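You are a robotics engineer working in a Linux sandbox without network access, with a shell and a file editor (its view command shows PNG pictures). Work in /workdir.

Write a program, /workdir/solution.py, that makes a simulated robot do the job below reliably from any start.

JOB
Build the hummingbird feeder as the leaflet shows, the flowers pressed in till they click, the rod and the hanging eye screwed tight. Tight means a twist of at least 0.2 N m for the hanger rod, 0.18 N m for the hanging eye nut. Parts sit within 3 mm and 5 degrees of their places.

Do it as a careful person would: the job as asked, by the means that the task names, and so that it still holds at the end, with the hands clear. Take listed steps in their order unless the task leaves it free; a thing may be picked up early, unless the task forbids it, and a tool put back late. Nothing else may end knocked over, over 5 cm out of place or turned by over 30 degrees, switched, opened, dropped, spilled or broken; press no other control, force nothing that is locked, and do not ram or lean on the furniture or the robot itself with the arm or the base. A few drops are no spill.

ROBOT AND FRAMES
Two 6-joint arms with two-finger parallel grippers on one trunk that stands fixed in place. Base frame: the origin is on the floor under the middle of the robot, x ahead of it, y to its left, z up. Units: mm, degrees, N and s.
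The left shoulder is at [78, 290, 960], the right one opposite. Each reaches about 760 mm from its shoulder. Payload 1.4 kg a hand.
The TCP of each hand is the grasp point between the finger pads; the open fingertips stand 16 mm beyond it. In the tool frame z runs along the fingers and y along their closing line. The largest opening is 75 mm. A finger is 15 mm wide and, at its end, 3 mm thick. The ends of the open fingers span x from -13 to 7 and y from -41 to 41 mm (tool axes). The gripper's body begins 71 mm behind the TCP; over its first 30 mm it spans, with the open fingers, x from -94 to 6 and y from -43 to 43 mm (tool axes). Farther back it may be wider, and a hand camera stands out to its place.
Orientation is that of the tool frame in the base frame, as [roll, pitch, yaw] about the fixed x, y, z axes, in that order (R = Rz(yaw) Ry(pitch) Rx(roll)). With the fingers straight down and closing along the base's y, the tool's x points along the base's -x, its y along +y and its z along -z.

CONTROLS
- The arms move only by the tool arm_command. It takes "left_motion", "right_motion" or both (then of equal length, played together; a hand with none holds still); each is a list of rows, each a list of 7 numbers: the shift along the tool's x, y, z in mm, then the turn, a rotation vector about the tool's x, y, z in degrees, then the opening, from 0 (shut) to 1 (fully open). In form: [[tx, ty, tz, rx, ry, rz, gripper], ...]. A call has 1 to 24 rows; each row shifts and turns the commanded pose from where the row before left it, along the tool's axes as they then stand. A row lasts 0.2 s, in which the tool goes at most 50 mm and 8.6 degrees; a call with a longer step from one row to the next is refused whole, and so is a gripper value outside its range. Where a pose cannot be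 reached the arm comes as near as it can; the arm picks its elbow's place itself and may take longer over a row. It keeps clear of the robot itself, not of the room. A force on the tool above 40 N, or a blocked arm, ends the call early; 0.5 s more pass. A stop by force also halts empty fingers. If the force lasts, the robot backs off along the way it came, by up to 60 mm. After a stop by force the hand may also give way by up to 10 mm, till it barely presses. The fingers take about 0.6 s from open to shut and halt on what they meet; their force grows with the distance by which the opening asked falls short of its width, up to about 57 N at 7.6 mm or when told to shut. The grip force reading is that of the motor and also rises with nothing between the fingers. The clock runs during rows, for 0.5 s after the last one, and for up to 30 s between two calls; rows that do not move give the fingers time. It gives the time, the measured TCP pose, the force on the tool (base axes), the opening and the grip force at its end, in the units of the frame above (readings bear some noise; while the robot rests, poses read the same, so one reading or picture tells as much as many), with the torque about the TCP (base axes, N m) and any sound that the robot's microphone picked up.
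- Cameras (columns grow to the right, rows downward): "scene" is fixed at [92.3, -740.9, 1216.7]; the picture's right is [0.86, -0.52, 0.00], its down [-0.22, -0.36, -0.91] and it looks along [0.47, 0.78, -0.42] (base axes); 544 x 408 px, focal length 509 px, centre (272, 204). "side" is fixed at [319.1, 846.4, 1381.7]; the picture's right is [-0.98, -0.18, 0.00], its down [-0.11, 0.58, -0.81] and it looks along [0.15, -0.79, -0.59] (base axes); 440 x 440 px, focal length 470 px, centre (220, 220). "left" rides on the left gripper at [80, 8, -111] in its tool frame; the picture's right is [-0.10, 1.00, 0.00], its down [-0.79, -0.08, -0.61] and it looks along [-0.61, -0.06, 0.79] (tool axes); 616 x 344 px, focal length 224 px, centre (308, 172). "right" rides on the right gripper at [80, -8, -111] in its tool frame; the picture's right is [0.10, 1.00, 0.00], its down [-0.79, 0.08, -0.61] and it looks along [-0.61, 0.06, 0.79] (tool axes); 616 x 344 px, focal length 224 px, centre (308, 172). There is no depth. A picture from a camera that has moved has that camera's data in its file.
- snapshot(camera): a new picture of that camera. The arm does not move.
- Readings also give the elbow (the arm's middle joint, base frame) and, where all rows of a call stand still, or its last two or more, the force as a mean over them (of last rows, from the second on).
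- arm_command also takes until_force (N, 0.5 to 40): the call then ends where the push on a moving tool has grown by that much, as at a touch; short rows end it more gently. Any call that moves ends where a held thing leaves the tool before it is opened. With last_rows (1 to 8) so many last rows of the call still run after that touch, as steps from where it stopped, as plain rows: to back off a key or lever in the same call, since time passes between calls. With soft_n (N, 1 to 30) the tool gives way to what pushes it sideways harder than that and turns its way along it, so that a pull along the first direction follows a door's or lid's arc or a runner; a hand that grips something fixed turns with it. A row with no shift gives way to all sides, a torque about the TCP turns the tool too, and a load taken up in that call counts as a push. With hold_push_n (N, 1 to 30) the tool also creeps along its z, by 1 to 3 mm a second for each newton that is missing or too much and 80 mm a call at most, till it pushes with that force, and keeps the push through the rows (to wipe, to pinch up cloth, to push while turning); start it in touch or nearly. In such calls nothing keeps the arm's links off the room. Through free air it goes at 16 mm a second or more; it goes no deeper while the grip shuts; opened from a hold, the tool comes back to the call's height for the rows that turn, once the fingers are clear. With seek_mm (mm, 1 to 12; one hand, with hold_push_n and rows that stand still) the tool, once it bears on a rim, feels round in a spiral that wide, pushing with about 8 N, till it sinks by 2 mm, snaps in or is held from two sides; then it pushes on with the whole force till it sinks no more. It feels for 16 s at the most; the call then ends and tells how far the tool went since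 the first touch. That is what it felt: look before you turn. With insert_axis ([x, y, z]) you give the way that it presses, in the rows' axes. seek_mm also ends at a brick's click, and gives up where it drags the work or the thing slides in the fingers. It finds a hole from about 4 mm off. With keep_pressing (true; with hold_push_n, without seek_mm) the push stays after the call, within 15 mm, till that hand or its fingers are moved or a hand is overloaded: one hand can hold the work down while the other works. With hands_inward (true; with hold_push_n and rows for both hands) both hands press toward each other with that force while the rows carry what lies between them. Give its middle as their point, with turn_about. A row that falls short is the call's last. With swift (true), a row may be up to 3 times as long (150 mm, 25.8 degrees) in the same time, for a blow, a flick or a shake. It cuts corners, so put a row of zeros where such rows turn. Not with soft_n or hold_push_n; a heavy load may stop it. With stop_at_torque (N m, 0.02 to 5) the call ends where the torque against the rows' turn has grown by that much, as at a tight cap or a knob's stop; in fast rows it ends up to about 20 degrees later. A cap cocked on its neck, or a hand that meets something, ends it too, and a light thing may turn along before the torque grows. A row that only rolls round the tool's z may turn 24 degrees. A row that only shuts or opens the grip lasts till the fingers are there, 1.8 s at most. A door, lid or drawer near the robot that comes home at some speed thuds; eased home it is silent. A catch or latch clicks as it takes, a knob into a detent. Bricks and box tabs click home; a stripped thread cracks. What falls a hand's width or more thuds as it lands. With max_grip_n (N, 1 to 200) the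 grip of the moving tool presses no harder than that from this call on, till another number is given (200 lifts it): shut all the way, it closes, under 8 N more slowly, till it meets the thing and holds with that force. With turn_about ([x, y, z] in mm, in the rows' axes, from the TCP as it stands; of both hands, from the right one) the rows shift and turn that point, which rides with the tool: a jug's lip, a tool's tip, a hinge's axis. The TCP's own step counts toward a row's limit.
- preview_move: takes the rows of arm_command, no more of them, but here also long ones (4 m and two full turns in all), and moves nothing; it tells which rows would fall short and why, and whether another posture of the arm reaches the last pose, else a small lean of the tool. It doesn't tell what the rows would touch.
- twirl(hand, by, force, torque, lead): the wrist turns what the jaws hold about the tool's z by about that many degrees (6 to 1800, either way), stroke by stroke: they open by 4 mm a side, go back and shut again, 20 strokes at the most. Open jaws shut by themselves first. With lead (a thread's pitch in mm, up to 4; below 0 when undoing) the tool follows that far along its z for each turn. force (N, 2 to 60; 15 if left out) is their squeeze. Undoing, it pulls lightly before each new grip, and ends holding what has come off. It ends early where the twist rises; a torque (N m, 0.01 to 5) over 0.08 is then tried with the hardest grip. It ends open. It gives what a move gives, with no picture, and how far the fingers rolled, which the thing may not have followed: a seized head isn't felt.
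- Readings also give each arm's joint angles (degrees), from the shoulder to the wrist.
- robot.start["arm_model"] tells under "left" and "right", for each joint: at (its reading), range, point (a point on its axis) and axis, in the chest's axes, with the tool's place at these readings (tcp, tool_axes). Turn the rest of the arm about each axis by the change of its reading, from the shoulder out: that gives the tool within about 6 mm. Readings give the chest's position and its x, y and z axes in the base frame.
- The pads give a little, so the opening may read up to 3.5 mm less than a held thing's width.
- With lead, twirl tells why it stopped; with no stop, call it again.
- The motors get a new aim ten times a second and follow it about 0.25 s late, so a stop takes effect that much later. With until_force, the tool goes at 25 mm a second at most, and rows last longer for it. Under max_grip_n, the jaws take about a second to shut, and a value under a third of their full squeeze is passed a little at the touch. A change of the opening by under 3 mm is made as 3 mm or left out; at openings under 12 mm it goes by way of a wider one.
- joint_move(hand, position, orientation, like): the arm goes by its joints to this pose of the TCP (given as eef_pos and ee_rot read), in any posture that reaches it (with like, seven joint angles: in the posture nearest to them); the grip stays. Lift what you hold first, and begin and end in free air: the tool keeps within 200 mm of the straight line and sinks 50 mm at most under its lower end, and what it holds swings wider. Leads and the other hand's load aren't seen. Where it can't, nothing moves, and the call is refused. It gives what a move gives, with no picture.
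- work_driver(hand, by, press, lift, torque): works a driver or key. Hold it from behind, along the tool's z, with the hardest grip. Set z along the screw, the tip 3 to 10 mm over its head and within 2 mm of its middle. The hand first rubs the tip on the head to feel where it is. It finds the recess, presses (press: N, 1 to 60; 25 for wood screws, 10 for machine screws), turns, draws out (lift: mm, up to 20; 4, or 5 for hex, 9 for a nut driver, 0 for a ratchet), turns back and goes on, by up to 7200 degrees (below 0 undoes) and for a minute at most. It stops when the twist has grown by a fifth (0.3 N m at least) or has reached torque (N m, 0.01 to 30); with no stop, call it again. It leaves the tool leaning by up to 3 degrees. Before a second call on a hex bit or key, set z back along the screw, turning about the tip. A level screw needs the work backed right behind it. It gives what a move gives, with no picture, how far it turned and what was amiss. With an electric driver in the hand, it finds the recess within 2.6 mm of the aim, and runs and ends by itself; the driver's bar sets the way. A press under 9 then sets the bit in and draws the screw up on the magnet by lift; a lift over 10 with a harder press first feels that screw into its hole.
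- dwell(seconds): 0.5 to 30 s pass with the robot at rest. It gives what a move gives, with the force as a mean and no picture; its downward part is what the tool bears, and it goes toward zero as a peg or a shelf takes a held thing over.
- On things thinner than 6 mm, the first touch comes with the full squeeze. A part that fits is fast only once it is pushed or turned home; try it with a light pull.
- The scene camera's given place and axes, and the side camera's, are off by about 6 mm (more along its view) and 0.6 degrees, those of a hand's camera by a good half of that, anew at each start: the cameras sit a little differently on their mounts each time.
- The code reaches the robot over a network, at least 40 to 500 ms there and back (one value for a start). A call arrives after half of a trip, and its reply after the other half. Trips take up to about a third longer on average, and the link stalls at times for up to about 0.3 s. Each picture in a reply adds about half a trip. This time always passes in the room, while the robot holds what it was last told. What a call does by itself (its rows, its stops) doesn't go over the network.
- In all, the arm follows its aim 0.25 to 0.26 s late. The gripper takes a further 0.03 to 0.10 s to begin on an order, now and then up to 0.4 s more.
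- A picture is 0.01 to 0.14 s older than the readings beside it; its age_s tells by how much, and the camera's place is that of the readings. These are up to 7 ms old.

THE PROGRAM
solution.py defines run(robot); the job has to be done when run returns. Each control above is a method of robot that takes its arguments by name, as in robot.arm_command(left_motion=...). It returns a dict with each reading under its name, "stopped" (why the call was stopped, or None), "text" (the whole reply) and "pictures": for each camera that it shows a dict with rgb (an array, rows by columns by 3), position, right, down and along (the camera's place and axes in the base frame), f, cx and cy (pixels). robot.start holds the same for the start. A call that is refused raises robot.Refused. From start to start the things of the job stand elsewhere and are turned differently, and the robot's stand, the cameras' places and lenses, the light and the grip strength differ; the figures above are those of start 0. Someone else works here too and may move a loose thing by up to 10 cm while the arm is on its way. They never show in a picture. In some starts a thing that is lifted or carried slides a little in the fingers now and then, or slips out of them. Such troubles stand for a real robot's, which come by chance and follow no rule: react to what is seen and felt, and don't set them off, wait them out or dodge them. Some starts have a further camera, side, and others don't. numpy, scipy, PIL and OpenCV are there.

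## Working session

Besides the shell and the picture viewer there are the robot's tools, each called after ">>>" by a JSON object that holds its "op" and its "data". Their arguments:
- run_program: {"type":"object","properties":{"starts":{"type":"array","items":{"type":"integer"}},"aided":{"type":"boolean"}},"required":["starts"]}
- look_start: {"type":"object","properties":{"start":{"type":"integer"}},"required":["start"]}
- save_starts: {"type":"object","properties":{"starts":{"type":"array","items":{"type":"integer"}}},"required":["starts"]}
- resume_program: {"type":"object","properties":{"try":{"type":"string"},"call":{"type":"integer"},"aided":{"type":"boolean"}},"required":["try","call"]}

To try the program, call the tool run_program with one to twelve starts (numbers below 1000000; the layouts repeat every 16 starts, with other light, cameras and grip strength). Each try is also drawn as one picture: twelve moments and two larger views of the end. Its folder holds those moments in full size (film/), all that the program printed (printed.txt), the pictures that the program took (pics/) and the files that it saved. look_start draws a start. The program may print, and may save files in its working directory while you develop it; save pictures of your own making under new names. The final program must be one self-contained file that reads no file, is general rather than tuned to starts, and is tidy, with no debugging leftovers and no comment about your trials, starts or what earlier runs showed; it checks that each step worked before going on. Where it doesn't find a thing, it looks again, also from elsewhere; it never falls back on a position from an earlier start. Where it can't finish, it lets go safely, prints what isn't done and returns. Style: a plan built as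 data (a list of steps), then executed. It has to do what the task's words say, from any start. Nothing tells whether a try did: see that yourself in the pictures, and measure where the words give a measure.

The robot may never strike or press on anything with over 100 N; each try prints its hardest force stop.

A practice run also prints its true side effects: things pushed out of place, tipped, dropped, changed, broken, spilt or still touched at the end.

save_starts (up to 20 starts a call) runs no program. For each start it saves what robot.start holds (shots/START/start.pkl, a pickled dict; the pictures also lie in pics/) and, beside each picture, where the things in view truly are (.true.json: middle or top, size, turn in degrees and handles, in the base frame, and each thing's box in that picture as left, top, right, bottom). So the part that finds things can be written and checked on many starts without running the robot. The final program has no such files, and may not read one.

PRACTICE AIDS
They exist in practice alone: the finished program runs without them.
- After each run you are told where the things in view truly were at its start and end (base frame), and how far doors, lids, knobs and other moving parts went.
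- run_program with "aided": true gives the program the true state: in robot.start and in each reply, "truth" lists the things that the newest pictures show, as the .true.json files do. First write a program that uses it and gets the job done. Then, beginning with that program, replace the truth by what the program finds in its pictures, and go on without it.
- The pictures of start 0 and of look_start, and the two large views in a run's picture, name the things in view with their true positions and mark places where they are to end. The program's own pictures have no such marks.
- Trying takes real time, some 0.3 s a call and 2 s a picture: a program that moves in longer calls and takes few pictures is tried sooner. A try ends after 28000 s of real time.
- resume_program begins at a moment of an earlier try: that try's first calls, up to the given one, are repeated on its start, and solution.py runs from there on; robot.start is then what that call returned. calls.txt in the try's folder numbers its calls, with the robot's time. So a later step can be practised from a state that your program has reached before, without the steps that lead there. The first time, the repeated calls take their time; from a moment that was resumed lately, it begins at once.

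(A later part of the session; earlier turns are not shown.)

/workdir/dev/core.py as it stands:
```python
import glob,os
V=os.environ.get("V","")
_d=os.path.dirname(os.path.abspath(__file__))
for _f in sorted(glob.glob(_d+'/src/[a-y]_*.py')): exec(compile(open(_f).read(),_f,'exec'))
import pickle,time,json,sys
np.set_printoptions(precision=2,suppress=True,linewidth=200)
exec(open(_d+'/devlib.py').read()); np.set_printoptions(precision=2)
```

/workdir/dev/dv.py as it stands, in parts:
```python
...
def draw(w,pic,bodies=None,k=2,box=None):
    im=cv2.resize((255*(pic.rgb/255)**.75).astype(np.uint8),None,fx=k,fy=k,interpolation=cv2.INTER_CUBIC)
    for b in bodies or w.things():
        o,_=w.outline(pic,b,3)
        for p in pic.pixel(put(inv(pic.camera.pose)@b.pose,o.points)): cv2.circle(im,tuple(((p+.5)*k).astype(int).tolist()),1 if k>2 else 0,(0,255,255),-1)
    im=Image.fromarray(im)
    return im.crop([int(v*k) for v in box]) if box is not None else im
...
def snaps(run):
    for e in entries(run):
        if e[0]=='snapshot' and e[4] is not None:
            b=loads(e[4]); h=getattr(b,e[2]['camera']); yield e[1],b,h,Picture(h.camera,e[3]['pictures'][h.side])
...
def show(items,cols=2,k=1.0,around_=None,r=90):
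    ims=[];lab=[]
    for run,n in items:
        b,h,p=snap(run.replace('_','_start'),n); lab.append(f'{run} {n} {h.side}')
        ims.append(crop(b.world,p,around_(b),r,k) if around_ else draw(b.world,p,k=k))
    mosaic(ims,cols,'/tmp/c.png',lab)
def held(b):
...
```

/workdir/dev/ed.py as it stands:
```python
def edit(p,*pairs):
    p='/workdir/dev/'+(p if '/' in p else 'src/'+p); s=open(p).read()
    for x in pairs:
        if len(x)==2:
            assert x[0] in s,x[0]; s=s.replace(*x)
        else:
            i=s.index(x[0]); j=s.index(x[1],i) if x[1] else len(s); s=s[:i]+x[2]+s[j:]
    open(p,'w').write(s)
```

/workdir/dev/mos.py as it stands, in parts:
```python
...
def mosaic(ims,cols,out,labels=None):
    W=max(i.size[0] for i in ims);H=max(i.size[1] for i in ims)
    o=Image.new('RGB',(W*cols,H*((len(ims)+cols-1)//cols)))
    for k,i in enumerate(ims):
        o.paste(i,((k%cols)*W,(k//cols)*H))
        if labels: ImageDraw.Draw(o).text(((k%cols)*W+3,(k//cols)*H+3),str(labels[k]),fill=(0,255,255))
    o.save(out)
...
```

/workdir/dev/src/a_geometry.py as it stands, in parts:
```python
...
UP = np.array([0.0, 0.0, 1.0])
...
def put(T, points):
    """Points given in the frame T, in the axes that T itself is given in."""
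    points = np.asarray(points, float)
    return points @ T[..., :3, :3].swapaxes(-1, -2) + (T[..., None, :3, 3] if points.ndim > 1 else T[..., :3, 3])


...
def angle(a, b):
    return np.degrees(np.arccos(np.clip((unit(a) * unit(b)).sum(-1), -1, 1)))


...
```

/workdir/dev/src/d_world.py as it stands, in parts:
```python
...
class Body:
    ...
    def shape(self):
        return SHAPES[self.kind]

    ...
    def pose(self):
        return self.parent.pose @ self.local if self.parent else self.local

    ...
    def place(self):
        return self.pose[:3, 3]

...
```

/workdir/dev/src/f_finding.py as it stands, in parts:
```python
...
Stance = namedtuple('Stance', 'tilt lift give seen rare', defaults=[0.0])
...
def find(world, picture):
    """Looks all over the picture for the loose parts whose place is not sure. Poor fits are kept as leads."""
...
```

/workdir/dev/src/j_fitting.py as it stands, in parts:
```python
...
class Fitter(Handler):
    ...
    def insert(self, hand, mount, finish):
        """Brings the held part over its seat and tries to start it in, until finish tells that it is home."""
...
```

```bash
cd /workdir/dev; for f in ../runs/0{1[0-9],20}_start*/log.txt; do grep -H -B3 'slipped out' $f | grep -v '^--' | cut -c9-200; done | head -120
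```

```text
015_start5/log.txt-[82 120]     took rod 5.0 [0.7, -0.2, -0.5, 0.1, -0.1, -0.1]
015_start5/log.txt-[82 120]       . move left [431.6, 211.9, 938.2] 44.68 spare 2.0
015_start5/log.txt-[83 124] STOPPED stopped in row 6 (left hand): the held thing left the tool; the commanded pose is now the measured one
015_start5/log.txt:[83 124] TROUBLE rod the rod slipped out
016_start15/log.txt-[87 126]     took basin 6.5 [-1.3, 0.8, 4.4, -0.1, -1.0, -0.5]
016_start15/log.txt-[87 126]       . move left [442.0, 491.2, 851.2] 6.51 spare 2.0
016_start15/log.txt-[88 127] STOPPED stopped in row 1 (left hand): the held thing left the tool; the commanded pose is now the measured one
016_start15/log.txt:[88 127] TROUBLE Could not bring the feeder within easy reach: the basin slipped out.
016_start15/log.txt-[300 487]     took roof 26.5 [1.2, -0.2, -0.9, 0.1, 0.7, -0.1]
016_start15/log.txt-[300 487]       . move left [444.2, 497.0, 999.9] 23.16 spare 2.0
016_start15/log.txt-[301 490] STOPPED stopped in row 6 (left hand): the held thing left the tool; the commanded pose is now the measured one
016_start15/log.txt:[301 490] TROUBLE Could not slide the rain roof onto the rod: the roof slipped out.
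016_start15/log.txt-[393 654]       . study left roof 0.98
016_start15/log.txt-[395 656]       . study left roof 0.99
016_start15/log.txt-[398 662] STOPPED stopped in row 7 (left hand): the held thing left the tool; the commanded pose is now the measured one
016_start15/log.txt:[398 662] TROUBLE Could not slide the rain roof onto the rod: the roof slipped out.
018_start42/log.txt-[522 829]     took roof 27.3 [-1.5, 0.1, -0.9, -0.0, -0.1, 0.1]
018_start42/log.txt-[522 829]       . move left [477.2, 197.3, 999.9] 37.28 spare 2.0 0
018_start42/log.txt-[523 832] STOPPED stopped in row 5 (left hand): the held thing left the tool; the commanded pose is now the measured one
018_start42/log.txt:[523 832] TROUBLE Could not slide the rain roof onto the rod: the roof slipped out.
018_start44/log.txt-[602 1064]       . study left nut 0.59
018_start44/log.txt-[604 1068]       . study left nut 0.6
018_start44/log.txt-[607 1075] STOPPED stopped in row 7 (left hand): the held thing left the tool; the commanded pose is now the measured one
018_start44/log.txt:[607 1075] TROUBLE Could not start the hanging eye on its thread: the nut slipped out.
019_start48/log.txt-[14 40]       . study left cover 0.97
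019_start48/log.txt-[16 43]       . study left cover 0.98
019_start48/log.txt-[21 53] STOPPED stopped in row 7 (left hand): the held thing left the tool; the commanded pose is now the measured one
019_start48/log.txt:[21 53] TROUBLE Could not put the cover on the basin: the cover slipped out.
019_start57/log.txt-[506 844]       . study right nut 0.66
019_start57/log.txt-[508 847]       . study right nut 0.74
019_start57/log.txt-[513 857] STOPPED stopped in row 7 (right hand): the held thing left the tool; the commanded pose is now the measured one
019_start57/log.txt:[513 857] TROUBLE Could not start the hanging eye on its thread: the nut slipped out.
020_start64/log.txt-[87 130]     took basin 6.2 [0.9, 0.6, -0.7, -0.0, 0.2, 0.4]
020_start64/log.txt-[87 130]       . move left [436.6, 371.9, 848.0] 30.25 spare 2.0 0
020_start64/log.txt-[88 133] STOPPED stopped in row 6 (left hand): the held thing left the tool; the commanded pose is now the measured one
020_start64/log.txt:[88 133] TROUBLE Could not bring the feeder within easy reach: the basin slipped out.
020_start73/log.txt-[20 41]     took cover 23.8 [-0.6, 0.0, -0.0, 0.1, -0.1, -0.1]
020_start73/log.txt-[20 41]       . move left [480.7, 69.7, 856.9] 7.35 spare 2.0 0
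020_start73/log.txt-[21 44] STOPPED stopped in row 5 (left hand): the held thing left the tool; the commanded pose is now the measured one
020_start73/log.txt:[21 44] TROUBLE Could not put the cover on the basin: the cover slipped out.
020_start73/log.txt-[35 68]       . study left cover 0.95
020_start73/log.txt-[37 71]       . study left cover 0.95
020_start73/log.txt-[40 77] STOPPED stopped in row 7 (left hand): the held thing left the tool; the commanded pose is now the measured one
020_start73/log.txt:[40 77] TROUBLE Could not put the cover on the basin: the cover slipped out.
020_start73/log.txt-[344 513]     took rod 5.0 [-3.0, 0.1, -1.4, -0.2, -0.8, -0.1]
020_start73/log.txt-[344 513]       . move right [449.4, 82.0, 874.5] 21.65 spare 2.0 0
020_start73/log.txt-[345 516] STOPPED stopped in row 6 (right hand): the held thing left the tool; the commanded pose is now the measured one
020_start73/log.txt:[345 516] TROUBLE Could not start the hanger rod on its thread: the rod slipped out.
```

```bash
cd /workdir/dev; cat src/f_finding.py; grep -nE 'TROUBLE|DROPPED|STEP' ../runs/021_start203/log.txt | cut -c1-200 | tail -14
```

```text
# ---------------------------------------------------------------- finding the parts

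FLOWERS = ['flower 1', 'flower 2', 'flower 3', 'flower 4']
PARTS = ['basin', 'ring', 'cover', 'roof', 'cup', *FLOWERS, 'rod', 'nut']
TABLE = np.array([(230, -620), (790, 760)])

# How a part may rest: its tilt, the height of its origin, how far the tilt may be off, the height on its axis
# of the patch that shows, and by how much better a rare stance has to fit.
Stance = namedtuple('Stance', 'tilt lift give seen rare', defaults=[0.0])
STANCES = {'basin': [Stance(0, 0, 3, 34)], 'ring': [Stance(0, 0, 4, 8)], 'cover': [Stance(0, 0, 4, 14)],
           'roof': [Stance(0, 0, 4, 21)], 'cup': [Stance(0, 0, 6, 14), Stance(20, 4, 6, 14)],
           'flower': [Stance(0, 0, 3, 21), Stance(61, 3, 5, 21), Stance(180, 23.3, 3, 21)],
           'rod': [Stance(0, 0, 2, 30), Stance(0, 0, 2, 8), Stance(92, 14.5, 3, 40), Stance(92, 14.5, 3, 8)],
           'nut': [Stance(90, 12, 8, 10), Stance(0, 0, 3, 12), Stance(112, 13, 6, 10, 0.08)]}

# The least and the largest area of a part's patch, how far off it can be made out, and how well it has to fit.
Patch = namedtuple('Patch', 'low high farthest least', defaults=[0.6])
PATCHES = {'basin': Patch(2500, 22000, 650), 'ring': Patch(900, 6000, 650), 'cover': Patch(3500, 22000, 650),
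           'roof': Patch(3500, 26000, 650), 'cup': Patch(600, 4500, 560), 'flower': Patch(250, 1500, 520),
           'rod': Patch(350, 3000, 560), 'nut': Patch(100, 1200, 520, 0.48)}


def height_rows(world, part):
    rows = part.jacobian()[2:3].copy()
    rows[0, world.table] -= 1
    return rows


def afloat(world, part):
    """Whether a loose part, as it is believed to lie, would rest on neither the board nor the table."""
    return not -BOARD - 6 < put(part.pose, part.shape.cloud)[:, 2].min() - world.board < 7


def settle(world, part):
    """Uses that a loose part stands level on the board or on the table, once the pictures leave no doubt."""
    if part.level or part.parent:
        return
    pose, J = part.pose, part.jacobian()
    stance = min(STANCES[part.kind], key=lambda stance: abs(stance.tilt - angle(pose[:3, 2], UP)))
    lying = stance.tilt % 180 > 0
    if not lying:
        rows, misses = J[3:5] / 0.15, np.degrees(np.cross(pose[:3, 2], UP))[:2] * np.sign(pose[2, 2]) / 0.15
        if world.surprise(rows, misses) > 12:
            return
        world.learn(rows, misses)
    rows = height_rows(world, part)
    above, doubt = part.place[2] - stance.lift - world.board, np.sqrt(rows @ world.spread @ rows.T).item()
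    for level in (0, -BOARD):
        if abs(above - level) < 2.5 * doubt + 0.7 and (doubt < 1.6 or level == 0 and part.shape.radius > 50):
            give = 1.0 if lying else 0.25
            world.learn(rows / give, np.array([level - above]) / give)
            part.level = True
            return


def patch_point(world, picture, pixel, height):
    eye = picture.camera.pose
    ray = eye[:3, :3] @ picture.ray(pixel)
    return eye[:3, 3] + ray * (world.board + height - eye[2, 3]) / min(ray[2], -1e-3)


def resting_pose(world, picture, pixel, stance, turn):
    R = rot(turn * UP) @ rot((stance.tilt, 0, 0))
    return frame(patch_point(world, picture, pixel, stance.lift + R[2, 2] * stance.seen) - R[:, 2] * stance.seen, R)


def try_stance(world, picture, part, pixel, stance, turn):
    """Fits the part to a patch, supposing that it rests in that stance. Returns how well that went."""
    lying = stance.tilt % 180 > 0
    turning = 12 if lying else 4 if part.shape.symmetry else 0
    part.put_at(resting_pose(world, picture, pixel, stance, turn), [40, 40, 40, stance.give, stance.give, turning])
    world.learn(height_rows(world, part) / 4, np.array([-0.5]))
    start, near = world.state.copy(), np.zeros(len(world.state))
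    near[part.at[:2]] = (0.25 * part.shape.size + 1) ** 2
    world.search(picture, part, np.diag(near))
    if part.shape.radius > 50:
        start = world.state.copy()
        world.refine(picture, part, start, world.spread, (9, 9, 5))
    if part.shape.symmetry and not lying:
        part.base = part.base @ spin(world.turn_to_fit(picture, part))
    fit = world.refine(picture, part, start, world.spread, (4, 4, 2, 2))
    shown = world.outline(picture, part, 4)[1]
    if fit is None or shown < 0.45:
        return 0.0
    world.state = start
    doubt = stance.rare + 0.012 * world.surprise(fit.rows, fit.misses)
    if stance.tilt:
        doubt += 0.12 * ramp(norm(part.place - picture.camera.place), 200, 400) + 0.4 * (1 - shown) * (part.kind == 'nut')
    world.learn(fit.rows, fit.misses)
    return fit.quality - doubt


def likely_turns(world, picture, part, pixel, stance):
    """The two most likely headings of a part that lies on its side."""
    turns, scores = np.arange(0, 360, 15.0), []
    shifts = np.stack(np.meshgrid(*[np.arange(-9, 9.1, 1.5)] * 2, 0), -1).reshape(-1, 3) @ picture.camera.pose[:3, :3]
    for turn in turns:
        C = inv(picture.camera.pose) @ resting_pose(world, picture, pixel, stance, turn)
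        scores.append(picture.scores(C, whole_outline(part.shape.contours, inv(C)[:3, 3], 3 / picture.f), shifts, 1.3).max())
    first = np.argmax(scores)
    return turns[first], turns[np.argmax(np.where(np.abs((turns - turns[first] + 180) % 360 - 180) > 40, scores, 0))]


def stances(world, picture, part, pixel):
    """A trial for each way in which the part may rest at that pixel."""
    for stance in STANCES[part.kind]:
        for turn in likely_turns(world, picture, part, pixel, stance) if stance.tilt % 180 else (0,):
            yield partial(try_stance, world, picture, part, pixel, stance, turn)


def explained(world, picture, pixel, colour):
    """Whether a patch belongs to a part that is already accounted for."""
    eye = picture.camera.pose
    ray = eye[:3, :3] @ picture.ray(pixel)
    for part in world.things():
        alike = colour in (part.shape.colour, 'brass') and (part.kind, colour) != ('ring', 'brass')
        if part.sure and alike or (part.kind, colour) == ('rod', 'yellow'):
            if norm(np.cross(put(part.pose, part.shape.cloud) - eye[:3, 3], ray)).min() < 7 or (
                    part.kind == 'ring' and norm(np.cross(part.place - eye[:3, 3], ray)) < 30):
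                return True
    return False


def spots(picture, part):
    """Pixels at which the part may be, each with the least and the largest distance that suits what shows there."""
    low, high, farthest, _ = PATCHES[part.kind]
    if part.kind == 'nut':
        return [(pixel, near, far) for radius, near, far in ((8, 0, 320), (5, 320, farthest)) for pixel in picture.glints(radius)]
    scales = ((pixel, picture.f / np.sqrt(area * picture.ray(pixel)[2] ** 3)) for pixel, area in picture.blobs(part.shape.colour))
    return [(pixel, scale * np.sqrt(low), min(scale * np.sqrt(high), farthest)) for pixel, scale in scales]


def patches(world, picture, part):
    """The patches in the picture whose colour, size and place suit the part."""
    eye = picture.camera.place
    for pixel, near, far in spots(picture, part):
        point = patch_point(world, picture, pixel, 15)
        if (near < norm(point - eye) < far and (point[:2] > TABLE[0]).all() and (point[:2] < TABLE[1]).all()
                and not explained(world, picture, pixel, part.shape.colour)
                and (part.kind != 'nut' or world.in_sight(eye, point + 12 * around([0, 120, 240]), part).all())):
            yield pixel, point


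def find(world, picture):
    """Looks all over the picture for the loose parts whose place is not sure. Poor fits are kept as leads."""
    def missing(kind):
        return [part for part in world.parts.values() if part.kind == kind and not part.sure and part.parent is None]

    for kinds in (['basin'], ['ring'], ['cover', 'roof'], ['cup'], ['rod'], ['flower'], ['nut']):
        options = []
        for part in [part for kind in kinds for part in missing(kind)[:1]]:
            before = part.base, world.state, world.spread
            for pixel, point in patches(world, picture, part):
                score = world.best_of(part, stances(world, picture, part, pixel), 0, 0.78)
                part.base, world.state, world.spread = before
                options.append((score - 0.1 * part.known * ramp(norm((point - part.place)[:2]), 0, 100), score, part.kind, pixel, point))
        for _, score, kind, pixel, point in sorted(options, key=lambda option: -option[0]):
            if missing(kind) and not explained(world, picture, pixel, SHAPES[kind].colour):
                part = min(missing(kind), key=lambda part: norm(part.place - point) if part.known else 60)
                least = PATCHES[kind].least
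                if score > least and world.best_of(part, stances(world, picture, part, pixel), least - 0.1, 0.78):
                    part.known, part.sure, part.level = True, True, False
                    settle(world, part)
                else:
                    world.leads.append((score, kind, point))
313:[210 322] STEP start the hanger rod on its thread True
325:[223 347] DROPPED roof row 6 tcp [447.1, 389.4, 1063.7] [([538.0, 378.0, 792.0], 22)] basin [[442.0, 445.0, 778.0]]
326:[223 347] TROUBLE Could not slide the rain roof onto the rod: the roof slipped out. 
378:[251 397] TROUBLE Could not slide the rain roof onto the rod: the roof is nowhere to be seen. 
431:[279 444] TROUBLE Could not slide the rain roof onto the rod: the roof is nowhere to be seen. 
483:[307 490] TROUBLE Could not slide the rain roof onto the rod: the roof is nowhere to be seen. 
487:[311 499] STEP slide the rain roof onto the rod False
503:[328 533] DROPPED cup row 6 tcp [499.1, 273.6, 954.6] [([513.0, 128.0, 758.0], 0)] basin [[442.0, 445.0, 778.0]]
504:[328 533] TROUBLE Could not slide the ant moat onto the rod: the cup slipped out. 
585:[371 594] TROUBLE Could not slide the ant moat onto the rod: the cup is not on its seat. 
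649:[406 655] TROUBLE Could not slide the ant moat onto the rod: the cup is nowhere to be seen. 
704:[439 712] TROUBLE Could not slide the ant moat onto the rod: the cup is nowhere to be seen. 
708:[443 720] STEP slide the ant moat onto the rod False
810:[511 839] STEP start the hanging eye on its thread True
```

```bash
cd /workdir/dev; sed -n 326,380p ../runs/021_start203/log.txt | grep -v study | cut -c1-150; cat > /tmp/r3.py <<'E'
import sys; sys.path.insert(0,'/workdir/dev')
from dv import *
import core,time
ims=[];lab=[]
for n,b,h,p in snaps('021_start203'):
    if 226<n<252:
        roof=b.parts['roof']
        if roof.parent is None:
            roof.sure=False; t=time.time(); find(b.world,p)
            print(n,h.side,roof.sure,put(roof.pose,roof.shape.middle).round(),angle(roof.pose[:3,2],UP).round(),[(round(l[0],2),l[2].round()) for l in b.world.leads if l[1]=='roof'][-2:],round(time.time()-t,1))
        ims.append(draw(b.world,p,k=1)); lab.append(f'{n} {h.side}')
    if n>252: break
mosaic(ims[:6],2,'/tmp/c.png',lab[:6])
E
python3 - <<'E'
from ed import edit
edit('f_finding.py',("""STANCES = {'basin': [Stance(0, 0, 3, 34)], 'ring': [Stance(0, 0, 4, 8)], 'cover': [Stance(0, 0, 4, 14)],
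           'roof': [Stance(0, 0, 4, 21)], 'cup'""","""STANCES = {'basin': [Stance(0, 0, 3, 34)], 'ring': [Stance(0, 0, 4, 8)], 'cover': [Stance(0, 0, 4, 14)],
           'roof': [Stance(0, 0, 4, 21), Stance(22, 28, 6, 21, 0.08)], 'cup'"""))
E
rm -f /tmp/c.png; python3 /tmp/r3.py
```

```text
[223 347] TROUBLE Could not slide the rain roof onto the rod: the roof slipped out. 
[225 350]       . move left [250.0, 420.0, 990.0] 0.0 spare 55.0 0
[226 352]       . move right [250.0, -380.0, 990.0] 0.0 spare 55.0 0
[227 354]       . move left [383.7, 448.1, 928.6] 35.0 spare 25.44 0
[229 356]       . move left [330.0, 370.0, 1000.0] 0.0 spare 29.95 0
[231 360]       . move left [470.0, 300.0, 975.0] 12.0 spare 23.08 0
[233 365]       . move right [330.0, -270.0, 1000.0] 0.0 spare 55.0 0
[235 368]       . move right [470.0, -200.0, 975.0] 12.0 spare 55.0 0
[237 375]       . move left [450.0, 140.0, 970.0] 12.0 spare 55.0 0
[239 378]       . move left [530.4, 382.5, 921.8] 10.0 spare 36.24 0
[241 381]       . move right [420.0, -60.0, 970.0] 12.0 spare 55.0 0
[243 383]       . move left [320.0, 150.0, 995.0] 3.0 spare 14.02 0
[245 386]       . move right [460.0, -380.0, 970.0] 12.0 spare 33.29 0
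[247 390]       . move left [416.0, 460.0, 1010.0] 12.0 spare 21.96 0
[249 394]       . move right [300.0, -80.0, 995.0] 3.0 spare 55.0 0
[251 397] TROUBLE Could not slide the rain roof onto the rod: the roof is nowhere to be seen. 
[253 400]       . move left [250.0, 420.0, 990.0] 0.0 spare 25.88 0
[254 403]       . move right [250.0, -380.0, 990.0] 0.0 spare 55.0 0
229 left True [548. 362. 794.] 22.0 [] 3.8
231 left False [460. 376. 768.] 0.0 [] 2.4
233 left False [473. 435. 768.] 0.0 [] 0.1
235 right False [467. 442. 768.] 0.0 [] 4.1
237 right False [467. 442. 768.] 0.0 [] 0.0
239 left False [467. 442. 768.] 0.0 [(np.float64(0.21), array([540., 380., 761.]))] 0.4
241 left False [467. 442. 768.] 0.0 [(np.float64(0.26), array([522., 381., 761.]))] 0.5
243 right False [467. 442. 768.] 0.0 [(np.float64(0.46), array([522., 392., 761.]))] 0.4
245 left False [467. 442. 768.] 0.0 [] 0.0
247 right False [471. 450. 768.] 0.0 [] 0.0
249 left False [471. 450. 768.] 0.0 [] 0.0
251 right False [471. 451. 768.] 0.0 [] 0.0
```

View /tmp/c.png

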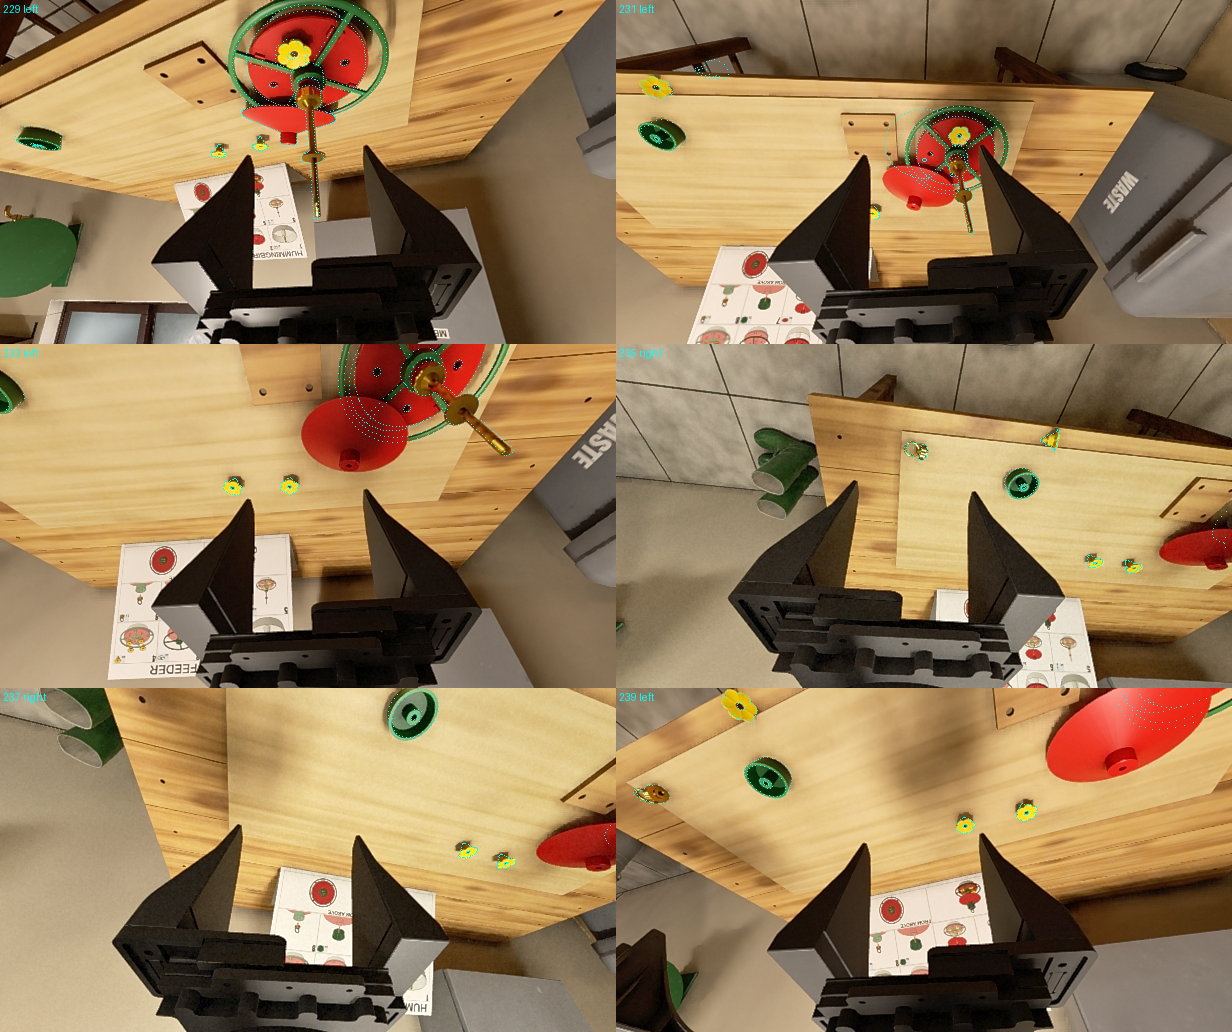

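```bash
cd /workdir/dev; python3 - <<'E'
from ed import edit
edit('f_finding.py',("""STANCES = {'basin': [Stance(0, 0, 3, 34)], 'ring': [Stance(0, 0, 4, 8)], 'cover': [Stance(0, 0, 4, 14)],
           'roof': [Stance(0, 0, 4, 21), Stance(22, 28, 6, 21, 0.08)], 'cup'""","""STANCES = {'basin': [Stance(0, 0, 3, 34)], 'ring': [Stance(0, 0, 4, 8), Stance(16, 23, 6, 8, 0.1)],
           'cover': [Stance(0, 0, 4, 14), Stance(18, 21, 6, 14, 0.1)],
           'roof': [Stance(0, 0, 4, 21), Stance(22, 28, 6, 21, 0.1)], 'cup'"""))
E
cat > /tmp/r4.py <<'E'
import sys,os; sys.path.insert(0,'/workdir/dev')
os.environ['OMP_NUM_THREADS']=os.environ['OPENBLAS_NUM_THREADS']='1'
from dv import *
import core,time
from multiprocessing import Pool
def one(s):
    out=[]; k=0
    for n,b,h,p in snaps(f'021_start{s}'):
        if h.held: continue
        k+=1
        if k>9: break
        wide=[x for x in b.parts.values() if x.shape.radius>50 and x.parent is None and x.kind!='basin']
        for x in wide: x.sure=False
        for x in b.parts.values():
            if x not in wide and x.kind!='basin': x.sure=True
        t=time.process_time(); find(b.world,p); t=time.process_time()-t
        out+=[(s,n,x.kind,round(angle(x.pose[:3,2],UP),1),x.place.round(),round(t,1)) for x in wide if x.sure]
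    return out
R=sum(Pool(2).map(one,range(200,212),1),[])
print(len(R),np.mean([r[-1] for r in R]),max(r[-1] for r in R))
for r in R:
    if r[3]>4: print(r)
E
time python3 /tmp/r4.py; python3 /tmp/r3.py | head -3
```

```text
157 1.2847133757961782 2.9
(204, 2, 'roof', np.float64(4.2), array([715., 424., 739.]), 1.6)
(204, 4, 'roof', np.float64(6.5), array([724., 421., 741.]), 2.7)
(204, 10, 'roof', np.float64(5.0), array([718., 425., 740.]), 1.1)
229 left False [460. 376. 768.] 0.0 [(np.float64(0.6), array([563., 355., 761.]))] 3.4
231 left False [460. 376. 768.] 0.0 [] 2.6
233 left False [473. 435. 768.] 0.0 [] 0.1
real	0m57.200s
user	1m50.513s
sys	0m0.460s
```

```bash
cd /workdir/dev; sed -i 's/6, 8, 0.1)\]/6, 8)]/; s/6, 14, 0.1)\]/6, 14)]/; s/6, 21, 0.1)\]/6, 21)]/' src/f_finding.py; sed -n 11,17p src/f_finding.py; python3 /tmp/r4.py; python3 /tmp/r3.py | head -9
```

```text
Stance = namedtuple('Stance', 'tilt lift give seen rare', defaults=[0.0])
STANCES = {'basin': [Stance(0, 0, 3, 34)], 'ring': [Stance(0, 0, 4, 8), Stance(16, 23, 6, 8)],
           'cover': [Stance(0, 0, 4, 14), Stance(18, 21, 6, 14)],
           'roof': [Stance(0, 0, 4, 21), Stance(22, 28, 6, 21)], 'cup': [Stance(0, 0, 6, 14), Stance(20, 4, 6, 14)],
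           'flower': [Stance(0, 0, 3, 21), Stance(61, 3, 5, 21), Stance(180, 23.3, 3, 21)],
           'rod': [Stance(0, 0, 2, 30), Stance(0, 0, 2, 8), Stance(92, 14.5, 3, 40), Stance(92, 14.5, 3, 8)],
           'nut': [Stance(90, 12, 8, 10), Stance(0, 0, 3, 12), Stance(112, 13, 6, 10, 0.08)]}
157 1.2885350318471338 3.2
(204, 2, 'roof', np.float64(4.2), array([715., 424., 739.]), 2.1)
(204, 4, 'roof', np.float64(6.5), array([724., 421., 741.]), 2.7)
(204, 10, 'roof', np.float64(5.0), array([718., 425., 740.]), 1.1)
229 left True [548. 362. 794.] 22.0 [] 3.7
231 left False [460. 376. 768.] 0.0 [] 2.5
233 left False [473. 435. 768.] 0.0 [] 0.1
235 right False [467. 442. 768.] 0.0 [] 4.4
237 right False [467. 442. 768.] 0.0 [] 0.0
239 left False [467. 442. 768.] 0.0 [(np.float64(0.23), array([540., 380., 761.]))] 0.5
241 left False [467. 442. 768.] 0.0 [(np.float64(0.26), array([522., 381., 761.]))] 0.4
243 right False [467. 442. 768.] 0.0 [(np.float64(0.46), array([522., 392., 761.]))] 0.4
245 left False [467. 442. 768.] 0.0 [] 0.0
```

```bash
cd /workdir/dev; cat src/a_geometry.py src/b_shapes.py
```

```text
"""Builds the hummingbird feeder.

The hand cameras find the parts by fitting their outlines. Every fit also feeds one Kalman filter that
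learns where the arms, the cameras and the parts truly are. The plan at the end lists the steps.
Lengths are in mm, angles in degrees; a pose is a 4 x 4 matrix.
"""
from collections import namedtuple
from contextlib import suppress
from functools import cached_property, partial

import cv2
import numpy as np
from scipy.spatial import ConvexHull
from scipy.spatial.transform import Rotation

cv2.setNumThreads(1)
UP = np.array([0.0, 0.0, 1.0])


# ---------------------------------------------------------------- geometry

def norm(v):
    return np.linalg.norm(v, axis=-1)


def unit(v):
    return v / (norm(v)[..., None] + 1e-12)


def ramp(x, low, high):
    return np.clip((x - low) / (high - low), 0, 1)


def rot(vector):
    vector = np.array(vector, float)
    return Rotation.from_rotvec(vector.reshape(-1, 3), degrees=True).as_matrix().reshape(vector.shape + (3,))


def turn_of(R):
    return Rotation.from_matrix(R.reshape(-1, 3, 3)).as_rotvec(degrees=True).reshape(R.shape[:-1])


def nearest_rotation(columns):
    u, _, vt = np.linalg.svd(np.array(columns, float).T)
    return u @ vt


def frame(p=(0, 0, 0), R=np.eye(3)):
    p, R = np.asarray(p, float), np.asarray(R, float)
    T = np.zeros(np.broadcast_shapes(p.shape[:-1], R.shape[:-2]) + (4, 4))
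    T[..., :3, :3], T[..., :3, 3], T[..., 3, 3] = R, p, 1
    return T


def spin(angle):
    return frame(R=rot(np.multiply.outer(angle, UP)))


def inv(T):
    R = T[..., :3, :3].swapaxes(-1, -2)
    return frame(-(R @ T[..., :3, 3:])[..., 0], R)


def put(T, points):
    """Points given in the frame T, in the axes that T itself is given in."""
    points = np.asarray(points, float)
    return points @ T[..., :3, :3].swapaxes(-1, -2) + (T[..., None, :3, 3] if points.ndim > 1 else T[..., :3, 3])


def gap(A, B):
    """Shift and turn from pose A to pose B."""
    return np.concatenate([B[..., :3, 3] - A[..., :3, 3], turn_of(B[..., :3, :3] @ A[..., :3, :3].swapaxes(-1, -2))], -1)


def moved(T, step):
    return frame(T[..., :3, 3] + step[..., :3], rot(step[..., 3:]) @ T[..., :3, :3])


def raised(T, height):
    return frame(np.multiply.outer(height, UP)) @ T


def lever(arm):
    """Carries a small shift and turn over to a point that lies arm further on."""
    M = np.eye(6)
    M[:3, 3:] = np.radians(np.cross(np.eye(3), arm)).T
    return M


def angle(a, b):
    return np.degrees(np.arccos(np.clip((unit(a) * unit(b)).sum(-1), -1, 1)))


def heading(v):
    return np.degrees(np.arctan2(v[..., 1], v[..., 0]))


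def around(angles):
    a = np.radians(angles)
    return np.stack([np.cos(a), np.sin(a), 0 * a], -1)


def circle(radius, centre, count):
    """Points of a level circle, with their tangents and outward directions."""
    out = around(np.arange(count) * 360 / count)
    return radius * out + centre, np.cross(UP, out), out


def line(a, b, step):
    a, b = np.array(a, float), np.array(b, float)
    count = int(norm(b - a) / step) + 1
    return a + np.outer((np.arange(count) + 0.5) / count, b - a), np.tile(unit(b - a), (count, 1))


def hidden(profile, eye, points, through=False):
    """Whether a solid turned about z lies between the eye and each point (through: anywhere on that ray)."""
    a = np.asarray(profile, float)
    dr, dz = (np.roll(a, -1, 0) - a).T
    dz = np.where(np.abs(dz) < 1e-3, 1e-3, dz)
    d = points - eye
    r0, r1 = a[:, 0] + dr / dz * (eye[2] - a[:, 1]), dr / dz * d[:, 2:]
    A = (d[:, :2] ** 2).sum(1)[:, None] - r1 ** 2
    B = (d[:, :2] @ eye[:2])[:, None] - r0 * r1
    D = B * B - A * (eye[:2] @ eye[:2] - r0 ** 2)
    root, A = np.sqrt(np.maximum(D, 0)), np.where(np.abs(A) < 1e-9, 1e-9, A)
    end = np.inf if through else 1 - 1.5 / norm(d)[:, None]
    hit = np.zeros(len(points), bool)
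    for t in ((-B - root) / A, (root - B) / A):
        along = (eye[2] + t * d[:, 2:] - a[:, 1]) / dz
        hit |= ((D > 0) & (along >= 0) & (along <= 1) & (t > 0) & (t < end)).any(1)
    return hit


class Block:
    """A convex piece of the gripper."""

    def __init__(self, *sections):
        self.corners = np.array([(x, y, z) for z, xs, ys in sections for x in xs for y in ys], float)
        self.planes = np.unique(ConvexHull(self.corners).equations.round(6), axis=0)

    def distance(self, poses, points):
        """For each pose of the block, how far it is from the nearest of the points."""
        planes = (self.planes @ inv(poses)).astype(np.float32)
        return (planes @ np.c_[points, np.ones(len(points))].T.astype(np.float32)).max(-2).min(-1)

    def hides(self, eye, points, margin):
        outside = self.planes[:, :3] @ eye + self.planes[:, 3] - margin
        if outside.max() < 0:
            return np.zeros(len(points), bool)
        closing = (points - eye) @ self.planes[:, :3].T
        t = -outside / np.where(np.abs(closing) < 1e-9, 1e-9, closing)
        return np.where(closing < 0, t, 0).max(1) < np.where(closing < 0, 1, np.minimum(t, 1)).min(1)


# ---------------------------------------------------------------- shapes

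FINGER = [Block((16, (6.4, -5.5), (0, 2.7)), (-12, (6.5, -29.5), (0, 7.5))),
          Block((-12, (6.5, -29.5), (0, 7.5)), (-32, (7, -50), (0, 16))),
          Block((-32, (7, -50), (0, 16)), (-50, (7, -92), (0, 25)), (-70, (7, -100), (0, 25)))]
PALM = [Block((-68, (6, -94), (-50, 50)), (-101, (6, -94), (-45, 45))),
        Block((-101, (-10, -95), (-36, 36)), (-270, (10, -95), (-50, 50))),
        Block((-103, (70, 91), (-22, 22)), (-122, (-10, 105), (-22, 22)), (-138, (70, 87), (-22, 22)))]
FINGER_EDGES = [([(6.3, 2.8, 14.9), (6.4, 4.7, 4), (6.5, 7.5, -12), (6.9, 12.4, -24.6)], (0.3, 1, 0)),
                ([(-6.1, 0.2, 13.8), (-17.6, 0.2, 0.5), (-36.4, 1.4, -20.1)], (-0.3, -1, 0)),
                ([(5.1, 0.3, 15.6), (-6, 0.3, 15.6)], (0, -1, 0.3)),
                ([(5.8, 0.3, 15), (6.5, 2.2, 15.1)], (1, 0, 1))]
TIP = 16.0
BOARD = 9.0
PORT_RADIUS = 44.0
STEM = [(0, 0), (2.6, 0), (3.8, 1.6), (3.8, 8.3), (8, 8.3), (8, 16), (14.2, 21), (0, 21)]


def skin(profile):
    """The contour of a turned solid, whose profile runs anticlockwise in (r, z)."""
    a = np.asarray(profile, float)
    run = np.roll(a, -1, 0) - a
    normal = unit(run[:, ::-1] * (1, -1))

    def contour(eye, step):
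        found = []
        for (r, z), along, n, before in zip(a, run, normal, np.roll(normal, 1, 0)):
            if r > 0.5 and before[0] * n[1] - before[1] * n[0] > 0:
                P, T, out = circle(r, z * UP, max(10, int(6.3 * r / step)))
                sight = np.c_[((eye - P) * out).sum(1), (eye - P)[:, 2]]
                keep = (sight @ before > 0) != (sight @ n > 0)
                found.append((P[keep], T[keep], out[keep] * (before + n)[0] + UP * (before + n)[1]))
            if n[0] > 0.05 and norm(along) > 0.7 * step:
                c = (r * n[0] - n[1] * (eye[2] - z)) / (n[0] * norm(eye[:2]) + 1e-6)
                for side in (1, -1) if abs(c) < 1 else ():
                    out = around(heading(eye) + side * np.degrees(np.arccos(c)))
                    P, T = line(r * out + z * UP, (r + along[0]) * out + (z + along[1]) * UP, step)
                    found.append((P, T, np.tile(n[0] * out + n[1] * UP, (len(P), 1))))
        P, T, O = map(np.concatenate, zip(*found))
        keep = ~hidden(a, eye, P + 0.3 * O, through=True)
        return P[keep], T[keep], O[keep]
    return contour


def rim(radius, centre, hole=False):
    """A circular edge that shows from above."""
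    def contour(eye, step):
        P, T, O = circle(radius, np.array(centre, float), max(10, int(6.3 * radius / step)))
        keep = np.full(len(P), eye[2] - centre[2] > 0.25 * norm(eye))
        return P[keep], T[keep], O[keep] * (-1 if hole else 1)
    return contour


def wire(radius, path):
    """Both sides of a round bar along path(step)."""
    def contour(eye, step):
        P, T = path(step)[:2]
        out = unit(np.cross(T, eye - P))
        return np.r_[P + radius * out, P - radius * out], np.r_[T, T], np.r_[out, -out]
    return contour


def petals(eye, step):
    """The flower's outline: its petals and, seen from the side, its stem."""
    found = []
    for way in around(np.arange(6) * 60.0):
        P, T, O = circle(7.0, 9.3 * way + (0, 0, 23.2), max(14, int(50 / step)))
        P[:, 2] -= 1.8 * ((O @ eye > 0) == (eye[2] > 22))
        found.append([x[O @ way > 0.35] for x in (P, T, O)])
    if eye[2] < 0.88 * norm(eye):
        P, T, O = skin(STEM)(eye, step)
        clear = ~hidden([(0, 21), (16, 21), (16, 23), (0, 23)], eye, P + O, through=True)
        found.append((P[clear], T[clear], O[clear]))
    P, T, O = map(np.concatenate, zip(*found))
    keep = ~hidden(STEM, eye, P + O, through=True)
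    return P[keep], T[keep], O[keep]


def eye_loop(step):
    P, T, _ = circle(11.0, 0, max(16, int(70 / step)))
    keep = P[:, 1] > -7
    return P[keep][:, [0, 2, 1]] + (0, 0, 26.4), T[keep][:, [0, 2, 1]]


def finger_contours(width):
    def contour(eye, step):
        found = []
        for side in (1, -1):
            for path, out in FINGER_EDGES:
                path = (np.array(path) + (0, width / 2, 0)) * (1, side, 1)
                for a, b in zip(path, path[1:]):
                    P, T = line(a, b, step / 2)
                    found.append((P, T, np.tile(np.multiply(out, (1, side, 1)), (len(P), 1))))
        return map(np.concatenate, zip(*found))
    return [('dark', contour)]


class Shape:
    """A part in its own frame (origin under its middle, z along its axis), as measured in pictures.

    solid is its turned body, bars are (radius, path) besides, contours are (look of the edge, contour),
    symmetry is the turn about z after which it looks the same (0: any turn).
    """

    def __init__(self, colour, solid, contours, bars=(), symmetry=0):
        self.colour, self.solid, self.symmetry = colour, np.array(solid, float), symmetry
        self.contours = list(contours) + [(colour, wire(*bar)) for bar in bars]
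        cloud = [circle(r, z * UP, int(1.1 * r) + 4)[0] for a, b in zip(solid, solid[1:]) for r, z in (a, *line(a, b, 7)[0])]
        self.cloud = np.concatenate(cloud + [path(5)[0] + r * way for r, path in bars for way in (UP, -UP)])
        self.radius, self.height = norm(self.cloud[:, :2]).max(), self.cloud[:, 2].max()
        self.middle, self.size = self.height / 2 * UP, np.hypot(self.radius, self.height / 2)


def make_shapes():
    basin = [(0, 0), (53.4, 0), (64.2, 33.6), (61, 33.6), (52, 3), (9, 3), (7.5, 36), (3.3, 36), (3.3, 67), (0, 68)]
    cover = [(0, 0), (67.5, 0), (67.5, 9), (12.8, 9), (12.8, 27.8), (0, 27.8)]
    hub = [(13.6, 0), (18.6, 0), (18.6, 15.5), (13.6, 15.5)]
    flower = STEM[:-2] + [(15, 21.5), (15, 23), (0, 23)]
    rod = [(0, 0.5), (14.2, 0.5), (14.2, 12), (8, 12), (3.8, 20), (3.8, 72.5), (11.7, 76.8), (11.7, 79.6), (2.8, 79.6),
           (2.7, 138), (0, 138.5)]
    roof = [(0, 0), (74.2, 0), (74.2, 2), (13.4, 24.7), (13.4, 43.2), (0, 43.2)]
    cup = [(0, 0), (23.7, 0), (26.7, 23.7), (8, 23.7), (8, 27.7), (0, 27.7)]
    nut = [(0, 0), (7.2, 0), (7.2, 4.2), (13.1, 4.2), (13.1, 11.8), (0, 11.8)]
    spokes = [(3.0, lambda step, way=way: line(22 * way + 2.4 * UP, 78 * way + 2.4 * UP, 1.5 * step))
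              for way in around(45.0 + 90 * np.arange(4))]
    ports = [('lit', rim(4.1, PORT_RADIUS * way + 9 * UP, hole=True)) for way in around(90.0 * np.arange(4))]
    return {
        'basin': Shape('white', basin, [('white', rim(64.2, (0, 0, 33.6))), ('any', skin([(0, 0), (53.4, 0), (64.2, 33.6), (0, 33.6)])),
                                        ('brass', wire(3.3, lambda step: line((0, 0, 40), (0, 0, 66), step / 2)))]),
        'cover': Shape('red', cover, [('red', skin(cover)), ('any', rim(4.4, (0, 0, 27.8), hole=True))] + ports, symmetry=90),
        'ring': Shape('green', hub, [('green', skin(hub)), ('any', rim(13.4, (0, 0, 15.5), hole=True))],
                      spokes + [(3.3, lambda step: circle(84.7, 2.8 * UP, int(350 / step)))], symmetry=90),
        'flower': Shape('yellow', flower, [('yellow', petals), ('yellow', rim(3.5, (0, 0, 21.6), hole=True))], symmetry=60),
        'rod': Shape('brass', rod, [('brass', skin(rod))]),
        'roof': Shape('red', roof, [('red', skin(roof)), ('any', rim(3.2, (0, 0, 43.2), hole=True))]),
        'cup': Shape('green', cup, [('glossy', skin(cup)), ('any', rim(23.7, (0, 0, 23.7), hole=True)),
                                    ('any', rim(8, (0, 0, 27.7))), ('any', rim(3.3, (0, 0, 27.7), hole=True))]),
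        'nut': Shape('brass', nut, [('brass', skin(nut))], [(1.4, eye_loop)], symmetry=180),
    }


SHAPES = make_shapes()
```

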